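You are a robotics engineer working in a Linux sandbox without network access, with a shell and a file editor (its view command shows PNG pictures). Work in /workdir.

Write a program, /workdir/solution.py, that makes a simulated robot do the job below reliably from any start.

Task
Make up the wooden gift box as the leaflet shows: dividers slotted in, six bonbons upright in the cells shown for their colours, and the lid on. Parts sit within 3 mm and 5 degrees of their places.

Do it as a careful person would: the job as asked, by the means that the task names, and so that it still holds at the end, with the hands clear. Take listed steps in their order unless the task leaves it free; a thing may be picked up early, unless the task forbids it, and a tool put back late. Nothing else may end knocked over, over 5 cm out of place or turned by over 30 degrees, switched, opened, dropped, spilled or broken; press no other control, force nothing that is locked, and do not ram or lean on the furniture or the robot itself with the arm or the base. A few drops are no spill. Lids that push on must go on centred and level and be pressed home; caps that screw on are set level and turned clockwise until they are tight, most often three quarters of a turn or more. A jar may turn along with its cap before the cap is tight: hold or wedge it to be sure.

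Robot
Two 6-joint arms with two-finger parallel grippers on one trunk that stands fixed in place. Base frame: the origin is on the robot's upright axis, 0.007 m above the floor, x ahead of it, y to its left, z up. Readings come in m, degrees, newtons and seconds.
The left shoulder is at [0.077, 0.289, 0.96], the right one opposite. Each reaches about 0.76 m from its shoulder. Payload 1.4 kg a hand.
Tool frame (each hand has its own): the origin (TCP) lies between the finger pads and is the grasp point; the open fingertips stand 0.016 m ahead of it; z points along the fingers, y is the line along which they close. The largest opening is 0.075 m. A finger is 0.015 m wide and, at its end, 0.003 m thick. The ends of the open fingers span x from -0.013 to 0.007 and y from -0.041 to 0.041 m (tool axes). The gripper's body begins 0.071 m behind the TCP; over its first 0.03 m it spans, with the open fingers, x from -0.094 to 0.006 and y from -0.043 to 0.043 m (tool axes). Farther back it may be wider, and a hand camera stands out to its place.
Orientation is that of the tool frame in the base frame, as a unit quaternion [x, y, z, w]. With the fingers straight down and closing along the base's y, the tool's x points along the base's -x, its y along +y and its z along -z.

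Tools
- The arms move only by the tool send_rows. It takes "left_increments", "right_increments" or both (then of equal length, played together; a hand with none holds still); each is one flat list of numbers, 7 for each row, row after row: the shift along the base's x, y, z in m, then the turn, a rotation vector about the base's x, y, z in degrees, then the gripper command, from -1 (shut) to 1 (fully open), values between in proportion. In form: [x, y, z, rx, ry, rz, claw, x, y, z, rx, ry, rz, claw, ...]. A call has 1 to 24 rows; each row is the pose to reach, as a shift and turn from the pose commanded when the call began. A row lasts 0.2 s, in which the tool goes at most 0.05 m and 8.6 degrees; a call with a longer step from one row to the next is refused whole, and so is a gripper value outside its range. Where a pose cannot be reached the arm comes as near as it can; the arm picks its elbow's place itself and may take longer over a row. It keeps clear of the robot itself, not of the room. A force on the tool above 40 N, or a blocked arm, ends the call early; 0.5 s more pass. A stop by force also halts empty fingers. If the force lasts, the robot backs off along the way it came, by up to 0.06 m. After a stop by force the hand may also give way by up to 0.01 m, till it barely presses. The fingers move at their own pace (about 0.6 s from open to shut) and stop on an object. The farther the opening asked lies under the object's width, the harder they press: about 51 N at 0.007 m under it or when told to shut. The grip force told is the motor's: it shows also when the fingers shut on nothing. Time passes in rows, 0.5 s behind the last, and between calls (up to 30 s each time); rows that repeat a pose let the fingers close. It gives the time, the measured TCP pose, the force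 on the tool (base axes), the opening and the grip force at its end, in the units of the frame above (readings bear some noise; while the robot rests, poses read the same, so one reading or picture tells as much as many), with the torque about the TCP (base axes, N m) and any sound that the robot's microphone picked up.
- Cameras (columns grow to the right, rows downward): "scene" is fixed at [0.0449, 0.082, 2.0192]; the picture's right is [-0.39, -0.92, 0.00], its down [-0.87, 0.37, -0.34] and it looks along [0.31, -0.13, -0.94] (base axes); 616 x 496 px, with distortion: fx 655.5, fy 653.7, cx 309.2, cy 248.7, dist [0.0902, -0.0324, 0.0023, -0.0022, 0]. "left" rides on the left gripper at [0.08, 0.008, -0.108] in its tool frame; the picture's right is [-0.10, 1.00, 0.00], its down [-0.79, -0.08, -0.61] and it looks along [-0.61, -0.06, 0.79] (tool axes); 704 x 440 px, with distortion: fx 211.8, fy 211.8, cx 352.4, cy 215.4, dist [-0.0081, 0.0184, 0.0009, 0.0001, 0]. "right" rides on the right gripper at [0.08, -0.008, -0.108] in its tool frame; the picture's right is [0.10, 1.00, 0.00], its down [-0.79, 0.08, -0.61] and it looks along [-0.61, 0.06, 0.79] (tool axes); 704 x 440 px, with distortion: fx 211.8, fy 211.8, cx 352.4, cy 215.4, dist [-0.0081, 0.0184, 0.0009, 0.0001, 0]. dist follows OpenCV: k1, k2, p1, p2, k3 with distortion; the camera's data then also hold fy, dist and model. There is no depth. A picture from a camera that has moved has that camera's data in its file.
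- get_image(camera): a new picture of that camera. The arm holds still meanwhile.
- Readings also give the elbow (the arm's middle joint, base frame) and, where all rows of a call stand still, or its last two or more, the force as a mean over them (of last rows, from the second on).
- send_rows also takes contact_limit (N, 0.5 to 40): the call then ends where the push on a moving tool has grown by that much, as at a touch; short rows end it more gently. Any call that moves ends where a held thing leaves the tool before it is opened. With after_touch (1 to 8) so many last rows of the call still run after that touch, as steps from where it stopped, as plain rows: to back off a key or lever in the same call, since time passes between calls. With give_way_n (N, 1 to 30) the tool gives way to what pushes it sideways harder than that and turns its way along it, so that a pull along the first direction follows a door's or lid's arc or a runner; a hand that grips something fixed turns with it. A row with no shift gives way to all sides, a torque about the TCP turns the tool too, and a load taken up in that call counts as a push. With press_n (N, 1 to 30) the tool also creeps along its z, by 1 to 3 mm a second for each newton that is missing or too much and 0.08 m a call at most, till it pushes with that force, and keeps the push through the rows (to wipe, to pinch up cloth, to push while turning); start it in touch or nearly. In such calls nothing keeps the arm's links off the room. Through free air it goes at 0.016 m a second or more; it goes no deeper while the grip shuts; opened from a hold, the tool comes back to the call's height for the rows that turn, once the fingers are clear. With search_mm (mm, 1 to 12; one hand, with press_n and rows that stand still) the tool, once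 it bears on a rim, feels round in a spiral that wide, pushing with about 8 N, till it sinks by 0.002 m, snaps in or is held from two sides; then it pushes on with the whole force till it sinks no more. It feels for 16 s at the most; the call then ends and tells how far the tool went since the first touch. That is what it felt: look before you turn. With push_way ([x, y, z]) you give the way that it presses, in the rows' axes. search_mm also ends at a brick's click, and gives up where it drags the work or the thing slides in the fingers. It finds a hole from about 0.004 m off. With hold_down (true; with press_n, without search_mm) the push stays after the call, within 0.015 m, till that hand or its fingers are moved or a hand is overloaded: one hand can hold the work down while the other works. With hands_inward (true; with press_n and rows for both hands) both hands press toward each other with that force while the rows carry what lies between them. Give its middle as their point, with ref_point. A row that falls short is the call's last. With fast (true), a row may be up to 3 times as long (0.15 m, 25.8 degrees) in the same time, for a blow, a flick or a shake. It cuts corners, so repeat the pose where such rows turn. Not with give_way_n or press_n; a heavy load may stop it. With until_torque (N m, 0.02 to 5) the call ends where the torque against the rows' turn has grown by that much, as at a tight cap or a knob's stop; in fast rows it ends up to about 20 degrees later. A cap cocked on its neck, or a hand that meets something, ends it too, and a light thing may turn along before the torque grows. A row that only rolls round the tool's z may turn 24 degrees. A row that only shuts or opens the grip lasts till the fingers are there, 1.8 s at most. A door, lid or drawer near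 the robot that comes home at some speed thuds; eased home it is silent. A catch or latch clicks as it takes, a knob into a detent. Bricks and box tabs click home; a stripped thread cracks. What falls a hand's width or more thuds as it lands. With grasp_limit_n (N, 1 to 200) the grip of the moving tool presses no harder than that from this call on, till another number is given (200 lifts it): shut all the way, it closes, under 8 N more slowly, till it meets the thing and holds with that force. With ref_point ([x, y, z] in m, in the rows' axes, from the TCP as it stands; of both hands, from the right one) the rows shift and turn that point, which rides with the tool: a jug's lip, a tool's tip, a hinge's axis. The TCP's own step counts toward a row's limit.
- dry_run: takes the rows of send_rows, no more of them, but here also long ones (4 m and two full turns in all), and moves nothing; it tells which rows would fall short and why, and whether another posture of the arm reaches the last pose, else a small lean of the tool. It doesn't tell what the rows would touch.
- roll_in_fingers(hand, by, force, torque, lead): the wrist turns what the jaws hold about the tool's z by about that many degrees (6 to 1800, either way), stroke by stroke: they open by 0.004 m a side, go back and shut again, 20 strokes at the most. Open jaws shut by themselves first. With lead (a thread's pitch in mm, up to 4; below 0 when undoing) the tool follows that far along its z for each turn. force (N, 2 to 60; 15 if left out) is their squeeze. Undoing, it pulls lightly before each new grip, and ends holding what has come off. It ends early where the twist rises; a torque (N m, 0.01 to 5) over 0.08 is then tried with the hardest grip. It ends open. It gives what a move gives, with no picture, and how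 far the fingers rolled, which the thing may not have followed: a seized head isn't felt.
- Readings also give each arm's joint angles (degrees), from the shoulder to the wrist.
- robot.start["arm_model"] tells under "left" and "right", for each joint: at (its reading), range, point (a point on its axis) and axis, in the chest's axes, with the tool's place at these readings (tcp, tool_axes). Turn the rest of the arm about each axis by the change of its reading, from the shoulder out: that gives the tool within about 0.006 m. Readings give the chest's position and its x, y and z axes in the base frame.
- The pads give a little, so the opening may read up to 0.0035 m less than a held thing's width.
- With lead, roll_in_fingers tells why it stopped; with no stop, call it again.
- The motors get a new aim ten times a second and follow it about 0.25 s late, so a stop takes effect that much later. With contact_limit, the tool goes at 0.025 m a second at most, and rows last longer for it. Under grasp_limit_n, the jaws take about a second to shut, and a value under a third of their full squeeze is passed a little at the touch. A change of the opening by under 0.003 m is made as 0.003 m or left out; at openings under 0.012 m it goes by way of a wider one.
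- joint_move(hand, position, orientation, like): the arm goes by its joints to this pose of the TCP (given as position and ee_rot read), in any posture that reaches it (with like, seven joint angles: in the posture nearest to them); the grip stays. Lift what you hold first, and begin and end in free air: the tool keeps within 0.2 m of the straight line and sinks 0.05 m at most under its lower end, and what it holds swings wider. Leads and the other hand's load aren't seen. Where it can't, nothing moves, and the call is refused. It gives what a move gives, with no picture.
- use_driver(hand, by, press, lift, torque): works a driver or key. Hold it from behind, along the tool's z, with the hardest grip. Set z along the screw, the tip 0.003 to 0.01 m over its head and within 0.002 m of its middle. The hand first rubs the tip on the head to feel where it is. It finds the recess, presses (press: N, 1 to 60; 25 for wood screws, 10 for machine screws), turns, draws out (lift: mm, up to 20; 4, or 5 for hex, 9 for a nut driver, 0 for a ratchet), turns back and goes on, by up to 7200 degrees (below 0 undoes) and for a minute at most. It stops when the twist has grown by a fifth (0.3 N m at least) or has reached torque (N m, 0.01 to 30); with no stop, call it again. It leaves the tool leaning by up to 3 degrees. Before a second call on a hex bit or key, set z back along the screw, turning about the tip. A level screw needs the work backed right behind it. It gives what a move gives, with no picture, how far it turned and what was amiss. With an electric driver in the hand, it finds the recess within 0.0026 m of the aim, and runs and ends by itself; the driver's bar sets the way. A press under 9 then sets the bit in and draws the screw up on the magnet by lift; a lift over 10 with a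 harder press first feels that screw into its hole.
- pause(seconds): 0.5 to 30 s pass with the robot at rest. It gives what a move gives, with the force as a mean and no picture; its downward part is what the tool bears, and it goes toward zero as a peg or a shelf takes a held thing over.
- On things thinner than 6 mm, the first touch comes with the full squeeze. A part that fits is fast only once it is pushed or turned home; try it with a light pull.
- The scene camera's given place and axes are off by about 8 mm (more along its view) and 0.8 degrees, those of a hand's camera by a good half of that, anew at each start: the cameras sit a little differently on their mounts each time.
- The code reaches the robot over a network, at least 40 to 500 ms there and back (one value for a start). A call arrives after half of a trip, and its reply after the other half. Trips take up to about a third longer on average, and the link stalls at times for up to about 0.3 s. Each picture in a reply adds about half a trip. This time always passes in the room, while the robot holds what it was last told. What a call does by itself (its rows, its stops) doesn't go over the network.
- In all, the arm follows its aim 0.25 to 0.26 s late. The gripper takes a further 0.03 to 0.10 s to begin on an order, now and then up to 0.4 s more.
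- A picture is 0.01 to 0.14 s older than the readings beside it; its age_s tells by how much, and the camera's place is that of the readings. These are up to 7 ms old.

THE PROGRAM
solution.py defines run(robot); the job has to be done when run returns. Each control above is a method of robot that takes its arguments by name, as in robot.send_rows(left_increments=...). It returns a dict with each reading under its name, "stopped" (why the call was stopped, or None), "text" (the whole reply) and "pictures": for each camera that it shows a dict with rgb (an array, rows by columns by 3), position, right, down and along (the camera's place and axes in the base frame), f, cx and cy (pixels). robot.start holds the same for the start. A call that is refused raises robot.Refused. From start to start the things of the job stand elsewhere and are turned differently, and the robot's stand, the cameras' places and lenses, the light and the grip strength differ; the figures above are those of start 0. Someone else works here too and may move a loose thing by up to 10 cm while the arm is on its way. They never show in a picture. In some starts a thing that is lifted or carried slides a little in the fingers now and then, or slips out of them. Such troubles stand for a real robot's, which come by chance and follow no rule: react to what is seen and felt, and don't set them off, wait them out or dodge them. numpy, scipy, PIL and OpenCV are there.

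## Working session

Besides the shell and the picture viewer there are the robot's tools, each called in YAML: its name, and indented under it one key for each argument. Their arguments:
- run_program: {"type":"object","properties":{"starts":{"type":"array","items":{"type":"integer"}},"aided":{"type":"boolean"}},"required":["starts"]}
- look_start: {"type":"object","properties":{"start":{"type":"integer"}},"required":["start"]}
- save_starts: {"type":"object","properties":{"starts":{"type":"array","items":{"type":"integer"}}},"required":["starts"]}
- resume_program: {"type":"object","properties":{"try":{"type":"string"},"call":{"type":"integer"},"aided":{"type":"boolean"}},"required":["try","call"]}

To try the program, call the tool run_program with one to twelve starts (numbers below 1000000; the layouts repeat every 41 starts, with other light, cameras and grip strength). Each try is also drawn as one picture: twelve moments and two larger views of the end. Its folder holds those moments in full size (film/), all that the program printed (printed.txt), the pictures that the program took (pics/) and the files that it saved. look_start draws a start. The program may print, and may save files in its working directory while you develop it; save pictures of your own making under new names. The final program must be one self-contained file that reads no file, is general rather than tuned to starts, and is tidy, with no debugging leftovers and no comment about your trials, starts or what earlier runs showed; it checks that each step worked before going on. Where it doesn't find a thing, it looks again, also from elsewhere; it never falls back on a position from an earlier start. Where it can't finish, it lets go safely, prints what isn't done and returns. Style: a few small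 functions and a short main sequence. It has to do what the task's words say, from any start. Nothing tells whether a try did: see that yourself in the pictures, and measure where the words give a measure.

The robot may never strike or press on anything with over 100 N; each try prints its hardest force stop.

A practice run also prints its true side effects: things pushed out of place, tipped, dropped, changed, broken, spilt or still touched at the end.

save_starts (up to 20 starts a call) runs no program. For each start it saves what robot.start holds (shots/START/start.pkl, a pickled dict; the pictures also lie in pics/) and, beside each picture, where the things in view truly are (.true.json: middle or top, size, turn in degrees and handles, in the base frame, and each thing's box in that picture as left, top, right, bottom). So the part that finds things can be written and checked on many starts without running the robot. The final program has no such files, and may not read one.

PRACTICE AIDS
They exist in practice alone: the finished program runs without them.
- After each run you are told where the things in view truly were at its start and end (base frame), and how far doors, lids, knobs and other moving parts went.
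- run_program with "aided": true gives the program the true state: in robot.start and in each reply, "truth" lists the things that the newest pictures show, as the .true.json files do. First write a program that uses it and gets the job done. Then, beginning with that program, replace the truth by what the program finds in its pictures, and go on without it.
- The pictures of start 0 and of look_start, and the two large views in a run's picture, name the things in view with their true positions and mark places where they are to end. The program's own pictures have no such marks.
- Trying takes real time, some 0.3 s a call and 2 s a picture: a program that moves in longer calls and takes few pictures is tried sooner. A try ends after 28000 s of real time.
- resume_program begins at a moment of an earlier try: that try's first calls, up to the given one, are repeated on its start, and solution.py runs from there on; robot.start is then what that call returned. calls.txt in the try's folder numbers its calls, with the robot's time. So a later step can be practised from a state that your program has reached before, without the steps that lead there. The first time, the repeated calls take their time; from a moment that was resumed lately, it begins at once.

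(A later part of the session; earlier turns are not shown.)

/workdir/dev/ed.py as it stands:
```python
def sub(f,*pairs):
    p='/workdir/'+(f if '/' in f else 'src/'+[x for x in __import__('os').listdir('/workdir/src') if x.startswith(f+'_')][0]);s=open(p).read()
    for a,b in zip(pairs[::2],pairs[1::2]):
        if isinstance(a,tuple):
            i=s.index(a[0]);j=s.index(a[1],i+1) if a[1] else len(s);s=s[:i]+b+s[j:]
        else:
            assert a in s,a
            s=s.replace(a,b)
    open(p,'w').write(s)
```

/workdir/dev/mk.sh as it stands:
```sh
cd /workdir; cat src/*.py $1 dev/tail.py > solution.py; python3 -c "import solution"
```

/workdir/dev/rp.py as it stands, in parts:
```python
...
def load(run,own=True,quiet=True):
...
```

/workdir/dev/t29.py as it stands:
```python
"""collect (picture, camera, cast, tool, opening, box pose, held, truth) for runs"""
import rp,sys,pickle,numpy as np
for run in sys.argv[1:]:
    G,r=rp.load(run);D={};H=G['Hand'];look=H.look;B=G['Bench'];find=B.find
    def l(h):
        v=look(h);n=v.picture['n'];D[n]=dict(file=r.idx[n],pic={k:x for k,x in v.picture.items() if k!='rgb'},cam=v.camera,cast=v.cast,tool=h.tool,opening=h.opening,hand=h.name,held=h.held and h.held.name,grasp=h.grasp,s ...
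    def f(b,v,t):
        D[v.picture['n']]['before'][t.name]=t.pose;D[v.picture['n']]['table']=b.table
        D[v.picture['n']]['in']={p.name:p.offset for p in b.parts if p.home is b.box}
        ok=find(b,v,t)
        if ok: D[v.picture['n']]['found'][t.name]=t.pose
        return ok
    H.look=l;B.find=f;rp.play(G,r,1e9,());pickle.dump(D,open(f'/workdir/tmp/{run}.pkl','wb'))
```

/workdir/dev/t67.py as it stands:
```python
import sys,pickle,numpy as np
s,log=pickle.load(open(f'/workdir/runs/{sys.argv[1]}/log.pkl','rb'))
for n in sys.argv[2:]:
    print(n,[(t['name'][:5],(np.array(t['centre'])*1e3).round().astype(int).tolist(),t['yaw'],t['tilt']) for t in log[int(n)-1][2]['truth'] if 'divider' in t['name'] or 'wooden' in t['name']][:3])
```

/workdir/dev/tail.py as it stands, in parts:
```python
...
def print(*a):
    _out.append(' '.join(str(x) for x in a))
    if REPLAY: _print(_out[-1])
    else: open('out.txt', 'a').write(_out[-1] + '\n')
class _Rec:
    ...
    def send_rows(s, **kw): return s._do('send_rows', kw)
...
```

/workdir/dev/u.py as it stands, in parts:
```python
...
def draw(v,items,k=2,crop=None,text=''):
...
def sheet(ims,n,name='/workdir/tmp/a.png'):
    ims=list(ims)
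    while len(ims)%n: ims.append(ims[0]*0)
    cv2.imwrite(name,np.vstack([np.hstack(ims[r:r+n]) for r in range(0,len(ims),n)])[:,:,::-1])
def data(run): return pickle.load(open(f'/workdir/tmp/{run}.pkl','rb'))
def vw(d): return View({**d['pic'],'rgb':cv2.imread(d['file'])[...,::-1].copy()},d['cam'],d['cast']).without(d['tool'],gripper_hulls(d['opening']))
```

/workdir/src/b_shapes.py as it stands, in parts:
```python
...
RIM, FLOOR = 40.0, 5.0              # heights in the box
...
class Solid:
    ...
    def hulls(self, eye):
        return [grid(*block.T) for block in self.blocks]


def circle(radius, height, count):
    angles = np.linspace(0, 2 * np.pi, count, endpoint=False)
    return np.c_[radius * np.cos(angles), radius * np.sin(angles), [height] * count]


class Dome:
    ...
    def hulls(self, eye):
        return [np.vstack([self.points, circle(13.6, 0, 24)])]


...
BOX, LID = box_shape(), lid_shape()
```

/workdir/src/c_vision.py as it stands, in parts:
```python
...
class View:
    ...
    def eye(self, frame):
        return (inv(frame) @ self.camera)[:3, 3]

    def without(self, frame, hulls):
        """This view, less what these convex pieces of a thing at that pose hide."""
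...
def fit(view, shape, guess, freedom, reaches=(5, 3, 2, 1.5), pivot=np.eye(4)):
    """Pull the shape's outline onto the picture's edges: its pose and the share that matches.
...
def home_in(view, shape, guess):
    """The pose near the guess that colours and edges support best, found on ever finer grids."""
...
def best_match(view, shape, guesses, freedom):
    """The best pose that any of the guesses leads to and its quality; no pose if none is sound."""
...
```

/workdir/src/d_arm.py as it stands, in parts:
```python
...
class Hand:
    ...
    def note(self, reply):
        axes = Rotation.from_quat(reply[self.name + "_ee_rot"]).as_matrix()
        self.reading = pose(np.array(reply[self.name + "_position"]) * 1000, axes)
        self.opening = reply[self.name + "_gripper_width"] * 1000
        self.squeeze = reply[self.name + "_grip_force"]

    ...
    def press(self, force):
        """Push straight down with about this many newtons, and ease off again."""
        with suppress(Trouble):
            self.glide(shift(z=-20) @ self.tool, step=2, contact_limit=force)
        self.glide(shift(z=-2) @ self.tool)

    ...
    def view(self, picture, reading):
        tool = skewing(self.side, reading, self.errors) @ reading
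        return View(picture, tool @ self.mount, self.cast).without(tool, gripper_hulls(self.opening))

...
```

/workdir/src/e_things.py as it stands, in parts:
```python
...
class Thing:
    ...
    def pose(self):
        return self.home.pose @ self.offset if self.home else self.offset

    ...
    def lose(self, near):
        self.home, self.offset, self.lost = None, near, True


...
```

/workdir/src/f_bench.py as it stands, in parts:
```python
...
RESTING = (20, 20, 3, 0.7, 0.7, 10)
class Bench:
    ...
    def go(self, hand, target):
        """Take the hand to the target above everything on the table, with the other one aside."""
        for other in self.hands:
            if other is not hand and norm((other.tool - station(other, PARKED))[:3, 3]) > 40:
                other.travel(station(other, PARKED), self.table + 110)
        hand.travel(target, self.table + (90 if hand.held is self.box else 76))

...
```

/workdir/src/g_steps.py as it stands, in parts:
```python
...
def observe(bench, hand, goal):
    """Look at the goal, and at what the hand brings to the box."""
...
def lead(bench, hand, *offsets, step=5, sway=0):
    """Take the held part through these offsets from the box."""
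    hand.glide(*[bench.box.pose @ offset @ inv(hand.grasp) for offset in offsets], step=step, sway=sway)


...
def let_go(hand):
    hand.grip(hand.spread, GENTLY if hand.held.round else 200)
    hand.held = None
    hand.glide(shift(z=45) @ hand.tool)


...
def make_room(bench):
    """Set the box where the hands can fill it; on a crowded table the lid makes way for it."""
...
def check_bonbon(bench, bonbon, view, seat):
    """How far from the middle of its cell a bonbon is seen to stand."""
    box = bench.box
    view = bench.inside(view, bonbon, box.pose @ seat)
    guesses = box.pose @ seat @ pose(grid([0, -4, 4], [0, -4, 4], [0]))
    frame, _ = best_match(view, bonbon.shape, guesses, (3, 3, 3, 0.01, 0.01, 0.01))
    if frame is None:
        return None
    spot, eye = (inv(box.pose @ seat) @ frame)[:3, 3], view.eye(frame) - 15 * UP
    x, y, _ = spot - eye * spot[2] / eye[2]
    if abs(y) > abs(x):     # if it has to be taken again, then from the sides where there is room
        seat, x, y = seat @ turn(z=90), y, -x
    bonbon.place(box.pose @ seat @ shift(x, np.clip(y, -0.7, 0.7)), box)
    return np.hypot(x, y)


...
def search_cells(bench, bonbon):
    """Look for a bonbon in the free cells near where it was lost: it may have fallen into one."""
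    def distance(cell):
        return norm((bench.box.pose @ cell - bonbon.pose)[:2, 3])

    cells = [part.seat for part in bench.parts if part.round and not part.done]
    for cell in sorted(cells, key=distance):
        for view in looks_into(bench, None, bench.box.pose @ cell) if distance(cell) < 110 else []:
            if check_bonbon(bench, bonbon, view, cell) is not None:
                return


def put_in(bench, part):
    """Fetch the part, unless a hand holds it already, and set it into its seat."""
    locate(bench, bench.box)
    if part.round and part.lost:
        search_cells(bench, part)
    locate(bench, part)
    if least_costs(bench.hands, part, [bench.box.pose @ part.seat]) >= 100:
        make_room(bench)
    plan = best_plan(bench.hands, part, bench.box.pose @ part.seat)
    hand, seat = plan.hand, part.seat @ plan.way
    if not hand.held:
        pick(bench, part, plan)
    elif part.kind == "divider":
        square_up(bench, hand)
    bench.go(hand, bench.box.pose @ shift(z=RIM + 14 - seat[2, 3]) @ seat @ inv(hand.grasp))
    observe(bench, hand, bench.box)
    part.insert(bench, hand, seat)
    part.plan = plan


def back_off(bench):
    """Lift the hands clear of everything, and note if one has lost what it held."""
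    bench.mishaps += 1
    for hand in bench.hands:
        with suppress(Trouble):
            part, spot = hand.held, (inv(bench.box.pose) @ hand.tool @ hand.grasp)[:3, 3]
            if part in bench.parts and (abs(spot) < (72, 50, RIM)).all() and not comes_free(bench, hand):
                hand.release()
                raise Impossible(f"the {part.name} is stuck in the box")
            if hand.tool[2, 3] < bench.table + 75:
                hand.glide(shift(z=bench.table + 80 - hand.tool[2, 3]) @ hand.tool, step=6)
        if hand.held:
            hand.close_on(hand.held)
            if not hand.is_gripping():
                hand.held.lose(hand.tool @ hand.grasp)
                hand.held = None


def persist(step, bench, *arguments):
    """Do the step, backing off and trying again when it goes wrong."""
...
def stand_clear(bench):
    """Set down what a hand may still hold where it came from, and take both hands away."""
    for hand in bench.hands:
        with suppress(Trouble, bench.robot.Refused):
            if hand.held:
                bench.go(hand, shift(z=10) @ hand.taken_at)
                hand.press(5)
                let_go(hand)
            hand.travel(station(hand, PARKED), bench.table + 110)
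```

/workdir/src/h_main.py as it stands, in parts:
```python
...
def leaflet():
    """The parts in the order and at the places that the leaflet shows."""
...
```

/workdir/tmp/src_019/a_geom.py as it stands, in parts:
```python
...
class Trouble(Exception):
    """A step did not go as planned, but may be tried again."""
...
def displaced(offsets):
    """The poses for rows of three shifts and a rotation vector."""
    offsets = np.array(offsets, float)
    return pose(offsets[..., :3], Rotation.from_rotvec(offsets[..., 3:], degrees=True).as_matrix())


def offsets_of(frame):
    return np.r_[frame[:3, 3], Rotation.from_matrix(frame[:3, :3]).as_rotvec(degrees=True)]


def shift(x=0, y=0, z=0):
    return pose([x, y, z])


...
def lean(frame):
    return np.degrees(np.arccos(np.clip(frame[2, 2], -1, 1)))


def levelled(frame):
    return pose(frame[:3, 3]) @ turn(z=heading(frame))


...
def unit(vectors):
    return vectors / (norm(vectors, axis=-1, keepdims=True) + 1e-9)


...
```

```bash
cd /workdir/dev && python3 - <<'E'
from ed import sub
sub('g','''    frame, _ = best_match(view, bonbon.shape, guesses, (3, 3, 3, 0.01, 0.01, 0.01))
    if frame is None:
''','''    frame, quality = best_match(view, bonbon.shape, guesses, (3, 3, 3, 0.01, 0.01, 0.01))
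    if frame is None or norm((frame - guesses[0])[:2, 3]) > 15:
''','''    return np.hypot(x, y)
''','''    return np.hypot(x, y) if quality > 0.7 else None    # one that has tipped over matches poorly
''','''            if check_bonbon(bench, bonbon, view, cell) is not None:
''','''            check_bonbon(bench, bonbon, view, cell)
            if not bonbon.lost:
''',
'''    bench.go(hand, bench.box.pose @ shift(z=RIM + 14 - seat[2, 3]) @ seat @ inv(hand.grasp))
    observe(bench, hand, bench.box)
''','''    above = shift(z=RIM + 14 - seat[2, 3]) @ seat
    bench.go(hand, bench.box.pose @ above @ inv(hand.grasp))
    observe(bench, hand, bench.box)
    lead(bench, hand, above)
''',
'''def back_off''','''def put_back(bench, hand):
    bench.go(hand, shift(z=10) @ hand.taken_at)
    hand.press(5)
    let_go(hand)


def back_off''',
'''                hand.held.lose(hand.tool @ hand.grasp)
''','''                hand.held.lose(hand.tool @ hand.grasp)
                if hand.opening > 1:    # it hangs askew
                    put_back(bench, hand)
''',
'''                bench.go(hand, shift(z=10) @ hand.taken_at)
                hand.press(5)
                let_go(hand)
''','''                put_back(bench, hand)
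''')
E
cd ..; sed -n '/^def put_back/,/^def install/p' src/g_steps.py
```

```text
def put_back(bench, hand):
    bench.go(hand, shift(z=10) @ hand.taken_at)
    hand.press(5)
    let_go(hand)


def back_off(bench):
    """Lift the hands clear of everything, and note if one has lost what it held."""
    bench.mishaps += 1
    for hand in bench.hands:
        with suppress(Trouble):
            part, spot = hand.held, (inv(bench.box.pose) @ hand.tool @ hand.grasp)[:3, 3]
            if part in bench.parts and (abs(spot) < (72, 50, RIM)).all() and not comes_free(bench, hand):
                hand.release()
                raise Impossible(f"the {part.name} is stuck in the box")
            if hand.tool[2, 3] < bench.table + 75:
                hand.glide(shift(z=bench.table + 80 - hand.tool[2, 3]) @ hand.tool, step=6)
        if hand.held:
            hand.close_on(hand.held)
            if not hand.is_gripping():
                hand.held.lose(hand.tool @ hand.grasp)
                if hand.opening > 1:    # it hangs askew
                    put_back(bench, hand)
                hand.held = None


def persist(step, bench, *arguments):
    """Do the step, backing off and trying again when it goes wrong."""
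    for _ in range(8):
        try:
            return step(bench, *arguments)
        except (Trouble, bench.robot.Refused) as trouble:
            print("Trying again:", trouble)
            back_off(bench)
    raise Impossible("a step went wrong too often")


def install(bench, part):
```

```bash
cd /workdir/dev && python3 - <<'E'
from ed import sub
sub('d','''            reply = self.robot.send_rows(**{self.name + "_increments": rows.ravel().tolist()}, **limits)
            self.note(reply)
''','''            reply = self.send(rows, **limits)
''','''    def follow(self''','''    def send(self, rows, **limits):
        try:
            reply = self.robot.send_rows(**{self.name + "_increments": np.ravel(rows).tolist()}, **limits)
        except self.robot.Refused as refusal:
            raise Trouble(f"the {self.name} arm refuses to move: {refusal}") from None
        self.note(reply)
        return reply

    def follow(self''','''        rows = {self.name + "_increments": [0, 0, 0, 0, 0, 0, self.claw] * 3}
        self.note(self.robot.send_rows(**rows, grasp_limit_n=force))
''','''        self.send([0, 0, 0, 0, 0, 0, self.claw] * 3, grasp_limit_n=force)
''','min(opening / 37.5 - 1, 1)','min(opening / 37.5 - 1, 1.0)')
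sub('g','(Trouble, bench.robot.Refused) as','Trouble as','suppress(Trouble, bench.robot.Refused)','suppress(Trouble)',
'''    bench.go(hand, shift(z=10) @ hand.taken_at)
    hand.press(5)
    let_go(hand)
''','''    with suppress(Trouble):
        bench.go(hand, shift(z=10) @ hand.taken_at)
        hand.press(5)
        let_go(hand)
''','''        with suppress(Trouble):
            if hand.held:
                put_back(bench, hand)
''','''        if hand.held:
            put_back(bench, hand)
        with suppress(Trouble):
''')
sub('f','self.robot, self.parts, self.table = robot, parts, 740.0\n        self.mishaps = 0','self.parts, self.table, self.mishaps = parts, 740.0, 0')
sub('h','except Impossible as','except (Trouble, Impossible) as','        make_room(bench)','        persist(make_room, bench)')
E
cd ..; grep -n "bench.robot" src/*.py; sh dev/mk.sh
```

```text
(no output)
```

run_program:
  starts: [214,216,217,218,221,223,225,226,227,230]
  aided: true

```text
start 214: the program ran to its end; ended at 1017 s after 477 calls; force stops 0; side effects: none; picture: runs/044_start214/film.png
truly, at the start (base frame, m): wooden gift box middle [0.482, 0.089, 0.761], turned -174.0 degrees; long divider middle [0.338, 0.274, 0.762], turned -6.0 degrees; short divider middle [0.334, 0.235, 0.762], turned -6.0 degrees; short divider middle [0.33, 0.195, 0.762], turned -6.0 degrees; brown bonbon middle [0.382, -0.104, 0.758], turned 85.0 degrees; purple bonbon middle [0.44, -0.109, 0.758], turned 85.0 degrees; green bonbon middle [0.435, -0.167, 0.758], turned 85.0 degrees; orange bonbon middle [0.498, -0.114, 0.758], turned 85.0 degrees; pink bonbon middle [0.493, -0.172, 0.758], turned 85.0 degrees; white bonbon middle [0.55, -0.177, 0.758], turned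 85.0 degrees; gift box lid middle [0.493, 0.281, 0.756], turned 91.0 degrees; yellow bonbon middle [0.377, -0.162, 0.758], turned 85.0 degrees; bonbon dish middle [0.466, -0.141, 0.745], turned -95.0 degrees; slat rack middle [0.334, 0.235, 0.75], turned -96.0 degrees; blue bonbon middle [0.555, -0.12, 0.758], turned 85.0 degrees
truly, at the end (base frame, m): wooden gift box middle [0.475, 0.099, 0.761], turned -175.0 degrees; gift box lid middle [0.475, 0.099, 0.789], turned -175.0 degrees; slat rack middle [0.334, 0.234, 0.75], turned -96.0 degrees; yellow bonbon middle [0.377, -0.162, 0.758], turned 85.0 degrees; bonbon dish middle [0.466, -0.141, 0.745], turned -95.0 degrees; price rail middle [0.631, 0.614, 0.767], turned 1.0 degrees; cross brace middle [0.63, 0.66, 0.773], turned 1.0 degrees; blue bonbon middle [0.555, -0.12, 0.758], turned 85.0 degrees
Trying again: the long divider has turned in the fingers
END calls 477 pics 159 t 1017.3 cpu 37

start 216: the program ran to its end; ended at 1234 s after 549 calls; force stops 0; side effects: none; picture: runs/044_start216/film.png
truly, at the start (base frame, m): wooden gift box middle [0.669, -0.022, 0.754], turned 8.0 degrees; long divider middle [0.547, 0.15, 0.755], turned -28.0 degrees; short divider middle [0.528, 0.115, 0.755], turned -28.0 degrees; short divider middle [0.51, 0.079, 0.755], turned -28.0 degrees; brown bonbon middle [0.403, -0.236, 0.75], turned 96.0 degrees; purple bonbon middle [0.461, -0.23, 0.75], turned 96.0 degrees; green bonbon middle [0.467, -0.288, 0.75], turned 96.0 degrees; orange bonbon middle [0.519, -0.224, 0.75], turned 96.0 degrees; pink bonbon middle [0.525, -0.281, 0.75], turned 96.0 degrees; white bonbon middle [0.583, -0.275, 0.75], turned 96.0 degrees;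 gift box lid middle [0.493, -0.068, 0.748], turned -102.0 degrees; yellow bonbon middle [0.41, -0.294, 0.75], turned 96.0 degrees; bonbon dish middle [0.493, -0.256, 0.738], turned -84.0 degrees; blue bonbon middle [0.576, -0.217, 0.75], turned 96.0 degrees; slat rack middle [0.528, 0.115, 0.743], turned -118.0 degrees
truly, at the end (base frame, m): wooden gift box middle [0.442, -0.026, 0.754], turned 76.0 degrees; long divider middle [0.442, -0.026, 0.748], turned -104.0 degrees; short divider middle [0.436, -0.047, 0.748], turned -14.0 degrees; short divider middle [0.447, -0.004, 0.748], turned -14.0 degrees; brown bonbon middle [0.42, -0.021, 0.751], turned 78.0 degrees; purple bonbon middle [0.453, -0.074, 0.751], turned 167.0 degrees; green bonbon middle [0.431, 0.023, 0.751], turned 173.0 degrees; orange bonbon middle [0.474, 0.014, 0.751], turned 167.0 degrees; pink bonbon middle [0.409, -0.063, 0.751], turned 167.0 degrees; white bonbon middle [0.464, -0.031, 0.751], turned 78.0 degrees; gift box lid middle [0.443, -0.025, 0.781], turned -104.0 degrees; yellow bonbon middle [0.41, -0.294, 0.75], turned 96.0 degrees; bonbon dish middle [0.493, -0.256, 0.738], turned -84.0 degrees; blue bonbon middle [0.576, -0.217, 0.75], turned 96.0 degrees; slat rack middle [0.528, 0.114, 0.743], turned -117.0 degrees
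END calls 549 pics 174 t 1234.0 cpu 38

start 217: the program ran to its end; ended at 233 s after 91 calls; force stops 1, the hardest at 48 N; side effects: gift long is still touched; picture: runs/044_start217/film.png
truly, at the start (base frame, m): wooden gift box middle [0.452, 0.02, 0.75], turned -96.0 degrees; long divider middle [0.315, 0.223, 0.751], turned -14.0 degrees; short divider middle [0.306, 0.184, 0.751], turned -14.0 degrees; short divider middle [0.296, 0.145, 0.751], turned -14.0 degrees; brown bonbon middle [0.359, -0.117, 0.747], turned 70.0 degrees; purple bonbon middle [0.414, -0.136, 0.747], turned 70.0 degrees; green bonbon middle [0.394, -0.191, 0.747], turned 70.0 degrees; orange bonbon middle [0.468, -0.155, 0.747], turned 70.0 degrees; pink bonbon middle [0.449, -0.21, 0.747], turned 70.0 degrees; white bonbon middle [0.504, -0.229, 0.747], turned 70.0 degrees; gift box lid middle [0.555, 0.221, 0.744], turned 91.0 degrees; yellow bonbon middle [0.34, -0.171, 0.747], turned 70.0 degrees; bonbon dish middle [0.431, -0.173, 0.734], turned -110.0 degrees; slat rack middle [0.306, 0.184, 0.739], turned -104.0 degrees; blue bonbon middle [0.523, -0.175, 0.747], turned 70.0 degrees; gift box leaflet middle [0.744, -0.036, 0.863], turned -96.0 degrees
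truly, at the end (base frame, m): wooden gift box middle [0.314, 0.181, 0.75], turned -66.0 degrees; long divider middle [0.315, 0.413, 0.935], turned 0.0 degrees; short divider middle [0.212, 0.221, 0.751], turned 25.0 degrees; short divider middle [0.213, 0.177, 0.751], turned 24.0 degrees; brown bonbon middle [0.359, -0.117, 0.747], turned 70.0 degrees; purple bonbon middle [0.414, -0.136, 0.747], turned 70.0 degrees; green bonbon middle [0.394, -0.191, 0.747], turned 70.0 degrees; orange bonbon middle [0.468, -0.155, 0.747], turned 70.0 degrees; pink bonbon middle [0.449, -0.21, 0.747], turned 70.0 degrees; white bonbon middle [0.504, -0.229, 0.747], turned 70.0 degrees; gift box lid middle [0.555, 0.221, 0.744], turned 91.0 degrees; slat rack middle [0.213, 0.221, 0.739], turned -67.0 degrees; yellow bonbon middle [0.34, -0.171, 0.747], turned 70.0 degrees; bonbon dish middle [0.431, -0.173, 0.734], turned -110.0 degrees; blue bonbon middle [0.523, -0.175, 0.747], turned 70.0 degrees; price rail middle [0.647, 0.551, 0.756], turned -4.0 degrees
n bonbon, brown bonbon, pink bonbon, orange bonbon, white bonbon, purple bonbon, lid
END calls 85 pics 23 t 232.6 cpu 25

start 218: the program ran to its end; ended at 867 s after 383 calls; force stops 0; side effects: none; picture: runs/044_start218/film.png
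truly, at the start (base frame, m): wooden gift box middle [0.578, -0.117, 0.753], turned -161.0 degrees; long divider middle [0.501, 0.171, 0.754], turned -1.0 degrees; short divider middle [0.5, 0.131, 0.754], turned -1.0 degrees; short divider middle [0.499, 0.091, 0.754], turned -1.0 degrees; brown bonbon middle [0.389, -0.265, 0.75], turned 91.0 degrees; purple bonbon middle [0.447, -0.264, 0.75], turned 91.0 degrees; green bonbon middle [0.448, -0.322, 0.75], turned 91.0 degrees; orange bonbon middle [0.505, -0.263, 0.75], turned 91.0 degrees; pink bonbon middle [0.506, -0.321, 0.75], turned 91.0 degrees; white bonbon middle [0.564, -0.32, 0.75], turned 91.0 degrees; gift box lid middle [0.638, 0.058, 0.748], turned -100.0 degrees; yellow bonbon middle [0.39, -0.323, 0.75], turned 91.0 degrees; bonbon dish middle [0.477, -0.292, 0.737], turned -89.0 degrees; blue bonbon middle [0.563, -0.262, 0.75], turned 91.0 degrees; slat rack middle [0.5, 0.131, 0.742], turned -91.0 degrees
truly, at the end (base frame, m): wooden gift box middle [0.452, -0.033, 0.753], turned -121.0 degrees; gift box lid middle [0.453, -0.033, 0.781], turned -121.0 degrees; yellow bonbon middle [0.39, -0.323, 0.75], turned 91.0 degrees; bonbon dish middle [0.477, -0.292, 0.737], turned -89.0 degrees; blue bonbon middle [0.563, -0.262, 0.75], turned 91.0 degrees; slat rack middle [0.5, 0.131, 0.742], turned -91.0 degrees
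END calls 383 pics 120 t 867.3 cpu 37

start 221: the program ran to its end; ended at 1047 s after 391 calls; force stops 0; side effects: none; picture: runs/044_start221/film.png
truly, at the start (base frame, m): wooden gift box middle [0.322, 0.149, 0.763], turned -138.0 degrees; long divider middle [0.229, 0.348, 0.764], turned 16.0 degrees; short divider middle [0.239, 0.309, 0.764], turned 16.0 degrees; short divider middle [0.25, 0.271, 0.764], turned 16.0 degrees; brown bonbon middle [0.311, -0.008, 0.759], turned 98.0 degrees; purple bonbon middle [0.368, 0.0, 0.759], turned 98.0 degrees; green bonbon middle [0.376, -0.057, 0.759], turned 98.0 degrees; orange bonbon middle [0.426, 0.008, 0.759], turned 98.0 degrees; pink bonbon middle [0.433, -0.05, 0.759], turned 98.0 degrees; white bonbon middle [0.491, -0.042, 0.759], turned 98.0 degrees; gift box lid middle [0.485, 0.333, 0.757], turned -104.0 degrees; slat rack middle [0.239, 0.309, 0.752], turned -74.0 degrees; yellow bonbon middle [0.318, -0.065, 0.759], turned 98.0 degrees; blue bonbon middle [0.483, 0.015, 0.759], turned 98.0 degrees; bonbon dish middle [0.401, -0.025, 0.747], turned -82.0 degrees
truly, at the end (base frame, m): wooden gift box middle [0.313, 0.15, 0.763], turned -138.0 degrees; gift box lid middle [0.313, 0.149, 0.79], turned -138.0 degrees; slat rack middle [0.24, 0.309, 0.752], turned -75.0 degrees; yellow bonbon middle [0.318, -0.065, 0.759], turned 98.0 degrees; price rail middle [0.52, 0.728, 0.769], turned 5.0 degrees; cross brace middle [0.516, 0.774, 0.774], turned 5.0 degrees
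END calls 391 pics 128 t 1046.4 cpu 37

start 223: the program ran to its end; ended at 1318 s after 476 calls; force stops 0; side effects: none; picture: runs/044_start223/film.png
truly, at the start (base frame, m): wooden gift box middle [0.614, 0.002, 0.759], turned 139.0 degrees; long divider middle [0.415, 0.164, 0.76], turned -22.0 degrees; short divider middle [0.4, 0.127, 0.76], turned -22.0 degrees; short divider middle [0.385, 0.09, 0.76], turned -22.0 degrees; brown bonbon middle [0.44, -0.157, 0.756], turned 92.0 degrees; purple bonbon middle [0.498, -0.155, 0.756], turned 92.0 degrees; green bonbon middle [0.499, -0.213, 0.756], turned 92.0 degrees; orange bonbon middle [0.556, -0.153, 0.756], turned 92.0 degrees; pink bonbon middle [0.557, -0.211, 0.756], turned 92.0 degrees; white bonbon middle [0.615, -0.209, 0.756], turned 92.0 degrees; gift box lid middle [0.564, 0.214, 0.753], turned 71.0 degrees; slat rack middle [0.4, 0.127, 0.748], turned -112.0 degrees; yellow bonbon middle [0.441, -0.215, 0.756], turned 92.0 degrees; bonbon dish middle [0.527, -0.183, 0.743], turned -88.0 degrees; blue bonbon middle [0.614, -0.151, 0.756], turned 92.0 degrees
truly, at the end (base frame, m): wooden gift box middle [0.438, 0.001, 0.759], turned -163.0 degrees; long divider middle [0.438, 0.001, 0.753], turned 17.0 degrees; short divider middle [0.459, 0.008, 0.753], turned -73.0 degrees; short divider middle [0.417, -0.006, 0.753], turned -73.0 degrees; brown bonbon middle [0.445, -0.021, 0.757], turned -162.0 degrees; purple bonbon middle [0.498, -0.155, 0.756], turned 92.0 degrees; green bonbon middle [0.403, -0.033, 0.757], turned 107.0 degrees; orange bonbon middle [0.556, -0.153, 0.756], turned 92.0 degrees; pink bonbon middle [0.483, -0.007, 0.758], turned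 -160.0 degrees; white bonbon middle [0.615, -0.209, 0.756], turned 92.0 degrees; gift box lid middle [0.564, 0.214, 0.753], turned 71.0 degrees; yellow bonbon middle [0.441, -0.215, 0.756], turned 92.0 degrees; slat rack middle [0.401, 0.129, 0.748], turned -111.0 degrees; bonbon dish middle [0.527, -0.183, 0.743], turned -88.0 degrees; price rail middle [0.638, 0.6, 0.765], turned 6.0 degrees; blue bonbon middle [0.614, -0.151, 0.756], turned 92.0 degrees
place. Not in place: pink bonbon, orange bonbon, white bonbon, purple bonbon, lid
END calls 476 pics 148 t 1318.1 cpu 40

start 225: the program ran to its end; ended at 1132 s after 458 calls; force stops 0; side effects: none; picture: runs/044_start225/film.png
truly, at the start (base frame, m): wooden gift box middle [0.475, 0.004, 0.767], turned 104.0 degrees; long divider middle [0.372, 0.235, 0.768], turned -3.0 degrees; short divider middle [0.37, 0.195, 0.768], turned -3.0 degrees; short divider middle [0.368, 0.155, 0.768], turned -3.0 degrees; brown bonbon middle [0.289, -0.163, 0.764], turned 98.0 degrees; purple bonbon middle [0.347, -0.155, 0.764], turned 98.0 degrees; green bonbon middle [0.355, -0.212, 0.764], turned 98.0 degrees; orange bonbon middle [0.404, -0.147, 0.764], turned 98.0 degrees; pink bonbon middle [0.412, -0.204, 0.764], turned 98.0 degrees; white bonbon middle [0.47, -0.196, 0.764], turned 98.0 degrees; gift box lid middle [0.512, 0.187, 0.762], turned -100.0 degrees; yellow bonbon middle [0.297, -0.22, 0.764], turned 98.0 degrees; bonbon dish middle [0.379, -0.18, 0.751], turned -82.0 degrees; slat rack middle [0.37, 0.195, 0.756], turned -93.0 degrees; blue bonbon middle [0.461, -0.139, 0.764], turned 98.0 degrees; gift box leaflet middle [0.738, 0.072, 0.88], turned -87.0 degrees
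truly, at the end (base frame, m): wooden gift box middle [0.465, 0.01, 0.767], turned 105.0 degrees; gift box lid middle [0.465, 0.009, 0.795], turned -75.0 degrees; yellow bonbon middle [0.297, -0.22, 0.764], turned 98.0 degrees; slat rack middle [0.37, 0.195, 0.756], turned -93.0 degrees; bonbon dish middle [0.379, -0.18, 0.751], turned -82.0 degrees; blue bonbon middle [0.461, -0.139, 0.764], turned 98.0 degrees; price rail middle [0.656, 0.547, 0.773], turned -4.0 degrees; cross brace middle [0.659, 0.593, 0.779], turned -4.0 degrees
END calls 458 pics 143 t 1132.3 cpu 39

start 226: the program ran to its end; ended at 1024 s after 447 calls; force stops 0; side effects: none; picture: runs/044_start226/film.png
truly, at the start (base frame, m): wooden gift box middle [0.372, 0.094, 0.769], turned 37.0 degrees; long divider middle [0.317, 0.327, 0.77], turned 3.0 degrees; short divider middle [0.319, 0.287, 0.77], turned 3.0 degrees; short divider middle [0.322, 0.247, 0.77], turned 3.0 degrees; brown bonbon middle [0.235, -0.054, 0.766], turned 90.0 degrees; purple bonbon middle [0.293, -0.055, 0.766], turned 90.0 degrees; green bonbon middle [0.292, -0.113, 0.766], turned 90.0 degrees; orange bonbon middle [0.351, -0.055, 0.766], turned 90.0 degrees; pink bonbon middle [0.35, -0.113, 0.766], turned 90.0 degrees; white bonbon middle [0.408, -0.113, 0.766], turned 90.0 degrees; gift box lid middle [0.5, 0.276, 0.764], turned -90.0 degrees; slat rack middle [0.319, 0.287, 0.758], turned -87.0 degrees; blue bonbon middle [0.409, -0.055, 0.766], turned 90.0 degrees; yellow bonbon middle [0.234, -0.112, 0.766], turned 90.0 degrees; bonbon dish middle [0.322, -0.084, 0.753], turned -90.0 degrees; gift box leaflet middle [0.696, 0.056, 0.882], turned -83.0 degrees
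truly, at the end (base frame, m): wooden gift box middle [0.363, 0.101, 0.769], turned 34.0 degrees; gift box lid middle [0.362, 0.1, 0.797], turned -146.0 degrees; slat rack middle [0.32, 0.287, 0.758], turned -88.0 degrees; yellow bonbon middle [0.234, -0.112, 0.766], turned 90.0 degrees; bonbon dish middle [0.322, -0.084, 0.753], turned -90.0 degrees; blue bonbon middle [0.409, -0.055, 0.766], turned 90.0 degrees
 commanded pose is now the measured one
Trying again: the lid is not where it was
END calls 447 pics 149 t 1023.5 cpu 39

start 227: the program ran to its end; ended at 890 s after 393 calls; force stops 0; side effects: none; picture: runs/044_start227/film.png
truly, at the start (base frame, m): wooden gift box middle [0.462, -0.053, 0.761], turned 89.0 degrees; long divider middle [0.427, 0.164, 0.762], turned 0.0 degrees; short divider middle [0.428, 0.124, 0.762], turned 0.0 degrees; short divider middle [0.428, 0.084, 0.762], turned 0.0 degrees; brown bonbon middle [0.409, -0.187, 0.757], turned 86.0 degrees; purple bonbon middle [0.466, -0.191, 0.757], turned 86.0 degrees; green bonbon middle [0.463, -0.249, 0.757], turned 86.0 degrees; orange bonbon middle [0.524, -0.195, 0.757], turned 86.0 degrees; pink bonbon middle [0.521, -0.253, 0.757], turned 86.0 degrees; white bonbon middle [0.578, -0.256, 0.757], turned 86.0 degrees; gift box lid middle [0.647, 0.104, 0.755], turned -109.0 degrees; slat rack middle [0.428, 0.124, 0.75], turned -90.0 degrees; yellow bonbon middle [0.405, -0.245, 0.757], turned 86.0 degrees; bonbon dish middle [0.493, -0.222, 0.745], turned -94.0 degrees
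truly, at the end (base frame, m): wooden gift box middle [0.45, -0.046, 0.761], turned 89.0 degrees; gift box lid middle [0.45, -0.046, 0.788], turned -91.0 degrees; yellow bonbon middle [0.405, -0.245, 0.757], turned 86.0 degrees; bonbon dish middle [0.493, -0.222, 0.745], turned -94.0 degrees; slat rack middle [0.428, 0.123, 0.75], turned -89.0 degrees; blue bonbon middle [0.582, -0.199, 0.757], turned 86.0 degrees
Trying again: the short divider has slid in the fingers
END calls 393 pics 115 t 890.4 cpu 32

start 230: the program ran to its end; ended at 1100 s after 472 calls; force stops 0; side effects: none; picture: runs/044_start230/film.png
truly, at the start (base frame, m): wooden gift box middle [0.558, 0.009, 0.761], turned -7.0 degrees; long divider middle [0.34, 0.176, 0.762], turned -19.0 degrees; short divider middle [0.327, 0.138, 0.762], turned -19.0 degrees; short divider middle [0.314, 0.1, 0.762], turned -19.0 degrees; brown bonbon middle [0.418, -0.139, 0.758], turned 84.0 degrees; purple bonbon middle [0.476, -0.145, 0.758], turned 84.0 degrees; green bonbon middle [0.47, -0.202, 0.758], turned 84.0 degrees; orange bonbon middle [0.534, -0.15, 0.758], turned 84.0 degrees; pink bonbon middle [0.528, -0.208, 0.758], turned 84.0 degrees; white bonbon middle [0.586, -0.214, 0.758], turned 84.0 degrees; gift box lid middle [0.567, 0.193, 0.756], turned -91.0 degrees; slat rack middle [0.327, 0.138, 0.75], turned -109.0 degrees; yellow bonbon middle [0.412, -0.197, 0.758], turned 84.0 degrees; bonbon dish middle [0.502, -0.176, 0.745], turned -96.0 degrees; blue bonbon middle [0.591, -0.156, 0.758], turned 84.0 degrees
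truly, at the end (base frame, m): wooden gift box middle [0.439, -0.015, 0.761], turned -19.0 degrees; gift box lid middle [0.439, -0.015, 0.789], turned -19.0 degrees; yellow bonbon middle [0.412, -0.197, 0.758], turned 84.0 degrees; slat rack middle [0.327, 0.137, 0.75], turned -109.0 degrees; bonbon dish middle [0.502, -0.176, 0.745], turned -96.0 degrees; price rail middle [0.657, 0.571, 0.767], turned 1.0 degrees; blue bonbon middle [0.591, -0.156, 0.758], turned 84.0 degrees; cross brace middle [0.656, 0.617, 0.773], turned 1.0 degrees
Trying again: the purple bonbon is not where it was
END calls 472 pics 146 t 1100.0 cpu 35
```

```bash
cd /workdir && sed -i 's/\[a-z\]{2}\[0-9\]+ \[01\]\\.\[0-9\](\\\/\[01\]\\.\[0-9\])?; /[a-z]{2}[0-9]+ [01]\\.[0-9](\\\/([01]\\.[0-9]|2\\.[0-5]))?; /' dev/r; dev/r 044; dev/y 044 | cut -c10-
```

```text
044_start214 !long has turned in fingers#45; ...or255 4.9/4.8; .....wh338 3.0/2.8; .sh382 2.1/0.5; .............li475 1.1/0.0
044_start216 CARRY lid [490 -84 75] [ 680 -220 89]; CARRY box [665 -43 6] [440 -50 75]; gr188 7.2/6.6 TILT48; gr222 7.8/7.8; .sh269 6.3/0.6; .....pu462 2.5/2.3; .......li547 0.3/1.4
044_start217 !long is caught#47; !rack is not where it was#54; #64reach; #65reach; !left arm refuses to move: row 1 steps fart#65; #67reach; #68reach; !left arm refuses to move: row 1 steps fart#68; #70reach; #71reach; !left arm refuses to move: row 1 steps fart#71; #73reach; #74reach; !left arm refuses to move: row 1 steps fart#74; #76reach; #77reach; !left arm refuses to move: row 1 steps fart#77; #79reach; #80reach; !left arm refuses to move: row 1 steps fart#80; Stopping, as a step went wrong too often. Not in place: long
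044_start218 CARRY box [ 565 -118 18] [440 -40 59]; ......pu299 2.2/2.3; .......li380 1.0/1.0
044_start221 ..br169 2.2/1.9; ..................li389 0.4/1.0
044_start223 CARRY box [617 -12 137] [ 450 -20 -165]; !short has slid in fingers#82; !green is not where it was#157; ...pi269 inf/5.2 TILT88; pi321 inf/1.5 TILT88; pi365 3.3/1.8 TILT88; pi415 inf/2.0 TILT88; !right hand was stopped: stopped in row 9 (#432; pi473 inf/4.0 TILT88; Stopping, as the pink bonbon will not sit in its place. Not 
044_start225 .br175 2.7/2.3; br207 2.9/3.3; ..................li455 0.2/1.0
044_start226 !short has slid in fingers#59; !short is caught#82; .br213 2.5/3.7; br239 2.1/0.8; .....!right hand was stopped: stopped in row 5 (#352; .......!lid is not where it was#422; li445 0.6/1.4
044_start227 !short has slid in fingers#66; ..........gr350 2.0/1.8; .....li390 0.6/0.0
044_start230 CARRY box [552 11 -6] [440 -10 -14]; gr169 3.5/2.7; ...........!purple is not where it was#353; pu384 2.6/2.6; .......li469 0.7/0.0
214 -1.0 2.0 1.7 1.1 1.5 0.5 1.0 1.8 | #334 short- 0.0>3.0 #334 white 0.6>2.8
216 0.0 0.0 0.5 0.5 0.8 2.4 0.5 0.5 | #171 short+ 0.0>3.0 #175 short+ 4.0>11.0 #177 short+ 11.0>14.0 #547 orange 0.8>2.4
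217  |
218 0.0 0.0 0.7 0.9 0.5 1.0 0.9 0.7 |
221 0.0 0.0 1.1 0.3 0.0 1.4 1.7 1.2 |
223 0.0 0.0 1.0 0.7 |
225 0.0 0.0 1.5 0.7 0.4 0.9 1.3 1.1 |
226 1.0 0.0 0.6 1.6 1.8 0.9 1.5 0.5 |
227 1.0 0.0 2.2 0.8 0.2 0.2 0.6 0.9 |
230 0.0 0.0 0.7 0.8 0.7 0.8 1.3 0.4 | #155 green 1.5>2.8
```

```bash
cd /workdir && dev/s 044_start217 25 66; python3 dev/t67.py 044_start217 47 49 54 57 60 63 | cut -c1-150; dev/s 044_start223 232 262; dev/s 044_start216 155 180
```

```text
 #26 long divider [-0.3 -0.1 25.5 0.1 -0.0 0.0] q 0.98 F [0 0 1] z 12.8
 #29 long divider [0.7 -1.1 1.2 0.1 -0.0 -0.2] q 0.94 F [-1 -1 0] z 12.7
 #34 [-4.2 2.2 48.9 0.5 0.5 0.9] T[-4.3 2.6 49.0] 0 q 0.99 0.95 slid [-0.2 -0.4 0.0] F0 w1.9
 #37 [1.2 -2.5 43.2 -0.7 -3.9 -0.5] T[0.2 -2.0 44.0] 4 q 0.99 0.98 slid [-0.2 -0.4 0.0] F0 w1.9
 #39 [3.0 1.0 44.9 0.0 -4.4 -0.2] T[1.9 1.2 45.0] 5 q 0.99 0.99 slid [-0.2 -0.4 0.0] F1 w1.9
 #41 [1.8 -0.6 44.5 -0.1 -4.3 -0.2] T[1.0 0.1 45.0] 4 q 0.99 0.98 slid [-0.2 -0.4 0.0] F1 w1.9
 #43 [-0.0 0.6 33.5 -0.2 -4.2 0.2] T[-1.1 0.9 34.0] 4 q 0.99 0.96 slid [-0.2 -0.4 0.0] F-1 w1.9
 #45 [1.1 0.7 28.8 -0.2 -4.8 0.4] T[0.0 0.0 29.] 5 q 0.99 0.96 slid [-0.2 -0.4 0.0] F3 w1.9
 #47 [-0.8 1.0 17.2 0.4 -0.9 0.6] T[-0.1 1.0 17.0] 15 q 0.99 0.68 slid [-0.2 -0.4 0.0] F28 w1.9
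Trying again: the long divider is caught
 BACK #47
Trying again: the rack is not where it was
 BACK #54
Trying again: the left arm refuses to move: row 1 steps farther than a row can; nothing moved
 BACK #65
47 [('woode', [453, 25, 750], -97.0, 0), ('long ', [454, 25, 761], -96.0, 15), ('short', [305, 183, 751], -14.0, 0)]
49 [('woode', [452, 27, 750], -95.0, 0), ('long ', [452, 26, 796], -96.0, 15), ('short', [305, 183, 751], -14.0, 0)]
54 [('woode', [312, 183, 750], -67.0, 0), ('long ', [313, 209, 775], -14.0, 14), ('short', [212, 220, 751], 24.0, 0)]
57 [('woode', [311, 184, 750], -67.0, 0), ('long ', [319, 414, 931], 0.0, 10), ('short', [212, 221, 751], 25.0, 0)]
60 [('woode', [311, 184, 750], -67.0, 0), ('long ', [319, 414, 931], 0.0, 10), ('short', [212, 221, 751], 25.0, 0)]
63 [('woode', [311, 184, 750], -67.0, 0), ('long ', [255, 322, 849], -84.0, 12), ('short', [212, 221, 751], 25.0, 0)]
 #238 [-8.7 -0.3 60.4 -0.9 -0.4 0.4] T[1.3 4.1 49.5] 0 q 0.88 0.85 slid [-0.9 1.6 -0.1] F0 w28.1
 #241 [4.6 3.9 10.5 0.4 -0.0 -1.5] T[3.2 3.8 11.5] 67 q 1.00 0.59 slid [-0.9 -0.6 -0.1] F0 w28.1
 #243 [-1.7 -0.2 19.6 0.0 0.5 -0.8] T[-3.4 -0.3 20.5] 66 q 1.00 0.45 slid [-0.9 -0.6 -0.1] F0 w28.1
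 #245 [-0.7 -0.4 4.9 0.0 0.1 -0.7] T[-2.2 0.3 5.5] 67 q 1.00 0.56 slid [-0.9 -0.6 -0.1] F3 w28.1
 #247 [0.4 -0.4 4.9 -0.2 0.3 -0.5] T[-0.3 -0.3 5.5] 67 q 1.00 0.62 slid [-0.9 -0.6 -0.1] F3 w28.1
 #249 [-0.0 0.8 2.9 -0.0 0.3 -0.4] T[-1.9 1.3 5.5] 71 q 1.00 0.54 slid [-0.9 -0.6 -0.1] F3 w28.1
 #251 [-0.6 1.1 2.0 0.1 0.4 -0.3] T[-2.8 1.6 4.5] 74 q 1.00 0.00 slid [-0.9 -0.6 -0.1] F1 w28.1
 #253 [-0.4 0.1 1.9 0.1 0.2 -0.6] T[-2.2 0.3 4.5] 75 q 1.00 0.00 slid [-0.9 -0.6 -0.1] F0 w28.1
 #260 box [-20.0 -11.9 44.5 15.5 8.4 -61.8] q 0.94 F [1 1 0] z 1.2
 #155 green bonbon [-1.5 0.6 2.2 -0.2 -0.1 0.1] q 0.93 F [0 -1 2] z 7.0
 #157 green bonbon [0.5 0.5 -0.1 -0.1 -0.0 -0.5] q 0.93 F [0 0 0] z 7.6
 #162 [3.5 -2.6 47.5 -0.5 -0.1 -0.8] T[-3.2 -1.9 46.5] 1 q 0.94 0.70 slid [-0.4 0.1 0.0] F0 w27.8
 #165 [0.3 1.4 22.7 -0.1 0.1 -0.1] T[-6.1 1.5 21.5] 1 q 0.94 0.87 slid [-0.4 0.1 0.0] F1 w27.8
 #167 [0.0 1.6 21.6 0.1 0.4 -0.1] T[-6.3 2.5 20.5] 1 q 0.93 0.96 slid [-0.4 0.1 0.0] F0 w27.8
 #169 [-0.1 1.3 21.6 0.1 0.4 -0.1] T[-7.0 1.3 20.5] 1 q 0.93 0.91 slid [-0.4 0.1 0.0] F2 w27.8
 #171 [0.7 -0.9 6.2 0.1 0.1 -0.2] T[-5.3 -1.4 6.5] 44 q 0.93 0.50 slid [-0.4 0.1 0.0] F4 w26.5
 #173 [1.4 -3.1 6.5 -0.4 -0.5 -0.2] T[-4.9 -3.3 6.5] 46 q 0.92 0.64 slid [-0.4 2.5 0.0] F4 w26.5
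 #175 [-0.1 -1.9 3.7 -0.4 -0.5 -0.2] T[-6.1 -2.6 5.5] 47 q 0.94 0.50 slid [-0.4 2.5 0.0] F4 w26.5
 #177 [-1.5 0.6 2.1 -0.0 -0.1 -0.1] T[-7.8 0.1 5.5] 48 q 0.93 0.00 slid [-0.4 2.5 0.0] F4 w26.8
 #179 [-0.9 1.4 1.9 0.2 0.1 -0.0] T[-7.0 1.3 5.5] 49 q 0.92 0.00 slid [-0.4 2.5 0.0] F4 w26.8
```

```bash
cd /workdir/dev && (echo 044_start216; echo 044_start223) | xargs -P2 -n1 python3 t29.py; cat > t76.py <<'E'
from u import *
ims=[]
for run,ns in (('044_start216',(162,169)),('044_start223',(238,))):
    D=data(run)
    for n in ns:
        d=D[n];v=vw(d);B=d['found']['box'];print(offsets_of(inv(B)@d['before']['box']))
        ims.append(draw(v,[(BOX,B,(0,255,0))],1.5,(520,420),n))
sheet(ims,3)
E
python3 t76.py
```

```text
[ 2.4 -1.6 -1.  -0.3 -0.1 -0.3]
[ 0.2  0.1 -0.3  0.  -0.1 -0. ]
[ 9.1  1.4 10.8  0.8  0.3  0.4]
```

View /workdir/tmp/a.png

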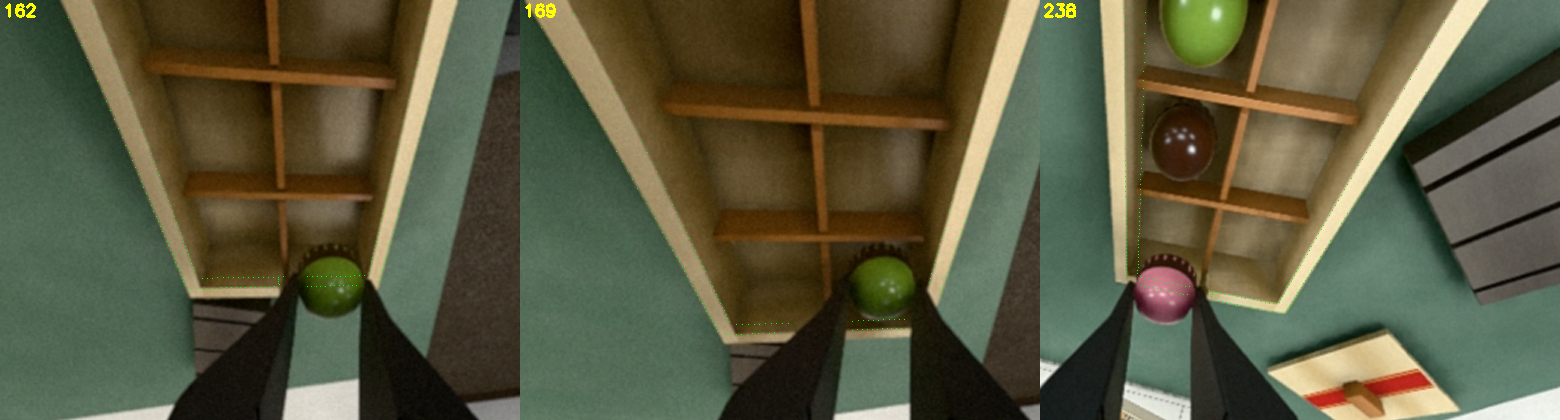

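```bash
cd /workdir/dev && cat > t77.py <<'E'
from u import *
class R: start=pickle.load(open('/workdir/shots/0/start.pkl','rb'))
def bm(view,shape,guess,freedom,exit,ring):
    def starts():
        yield guess
        yield home_in(view, shape, guess)
        if ring: yield from guess@pose(circle(ring,0,8))
        if bq > 0:
            ways = np.array([(1, 0, 0), (0, 1, 0), unit(view.eye(best))])
            yield from levelled(best) @ pose(np.vstack([np.zeros(3), 7 * ways, -7 * ways]))
    best,bq=None,0
    with suppress(Trouble):
        for start in starts():
            frame, quality = fit(view, shape, start, freedom)
            sound = abs(frame[2, 3] - guess[2, 3]) < 3 * freedom[2] + 0.02 * norm(view.eye(guess))
            sound &= lean(inv(guess) @ frame) < 4 + 2 * freedom[3]
            if sound and quality > max(bq + 0.02, 0.55): best, bq = frame, quality
            if bq > exit: break
    return best,bq
rng=np.random.default_rng(0);P={p.name:p for p in leaflet()};V=[(.92,0),(.97,0),(.97,4),(.97,5.5)];bad=np.zeros(len(V));N=0;W=[]
for f in sorted(glob.glob('/workdir/tmp/04*_start*.pkl')+glob.glob('/workdir/tmp/036*_start*.pkl')):
    D=pickle.load(open(f,'rb'))
    for n,d in list(D.items())[::3]:
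        if 'box' not in d['found'] or not d['held'] or d['held']=='box': continue
        v=vw(d);F=d['tool']@d['grasp'];v=v.without(F,P[d['held']].shape.hulls(v.eye(F)))
        ref,q=bm(v,BOX,d['found']['box'],RESTING,.99,5)
        if ref is None: continue
        g=levelled(ref)@displaced(rng.normal(size=6)*[3,3,2,0,0,1]);N+=1
        for i,a in enumerate(V):
            B,qq=bm(v,BOX,g,RESTING,*a)
            if B is not None and qq>.8 and norm((B-ref)[:3,3])>3:
                bad[i]+=1
                if i==2: print(f[13:-4],n,'%.2f %.2f'%(q,qq),offsets_of(inv(ref)@B))
print(N,bad)
E
time python3 t77.py
```

```text
044_start216 537 0.89 0.88 [ -8.5 -11.   -8.8  -0.6  -0.3   0.2]
224 [8. 2. 1. 1.]
real	1m53.217s
user	1m49.742s
sys	0m2.415s
```

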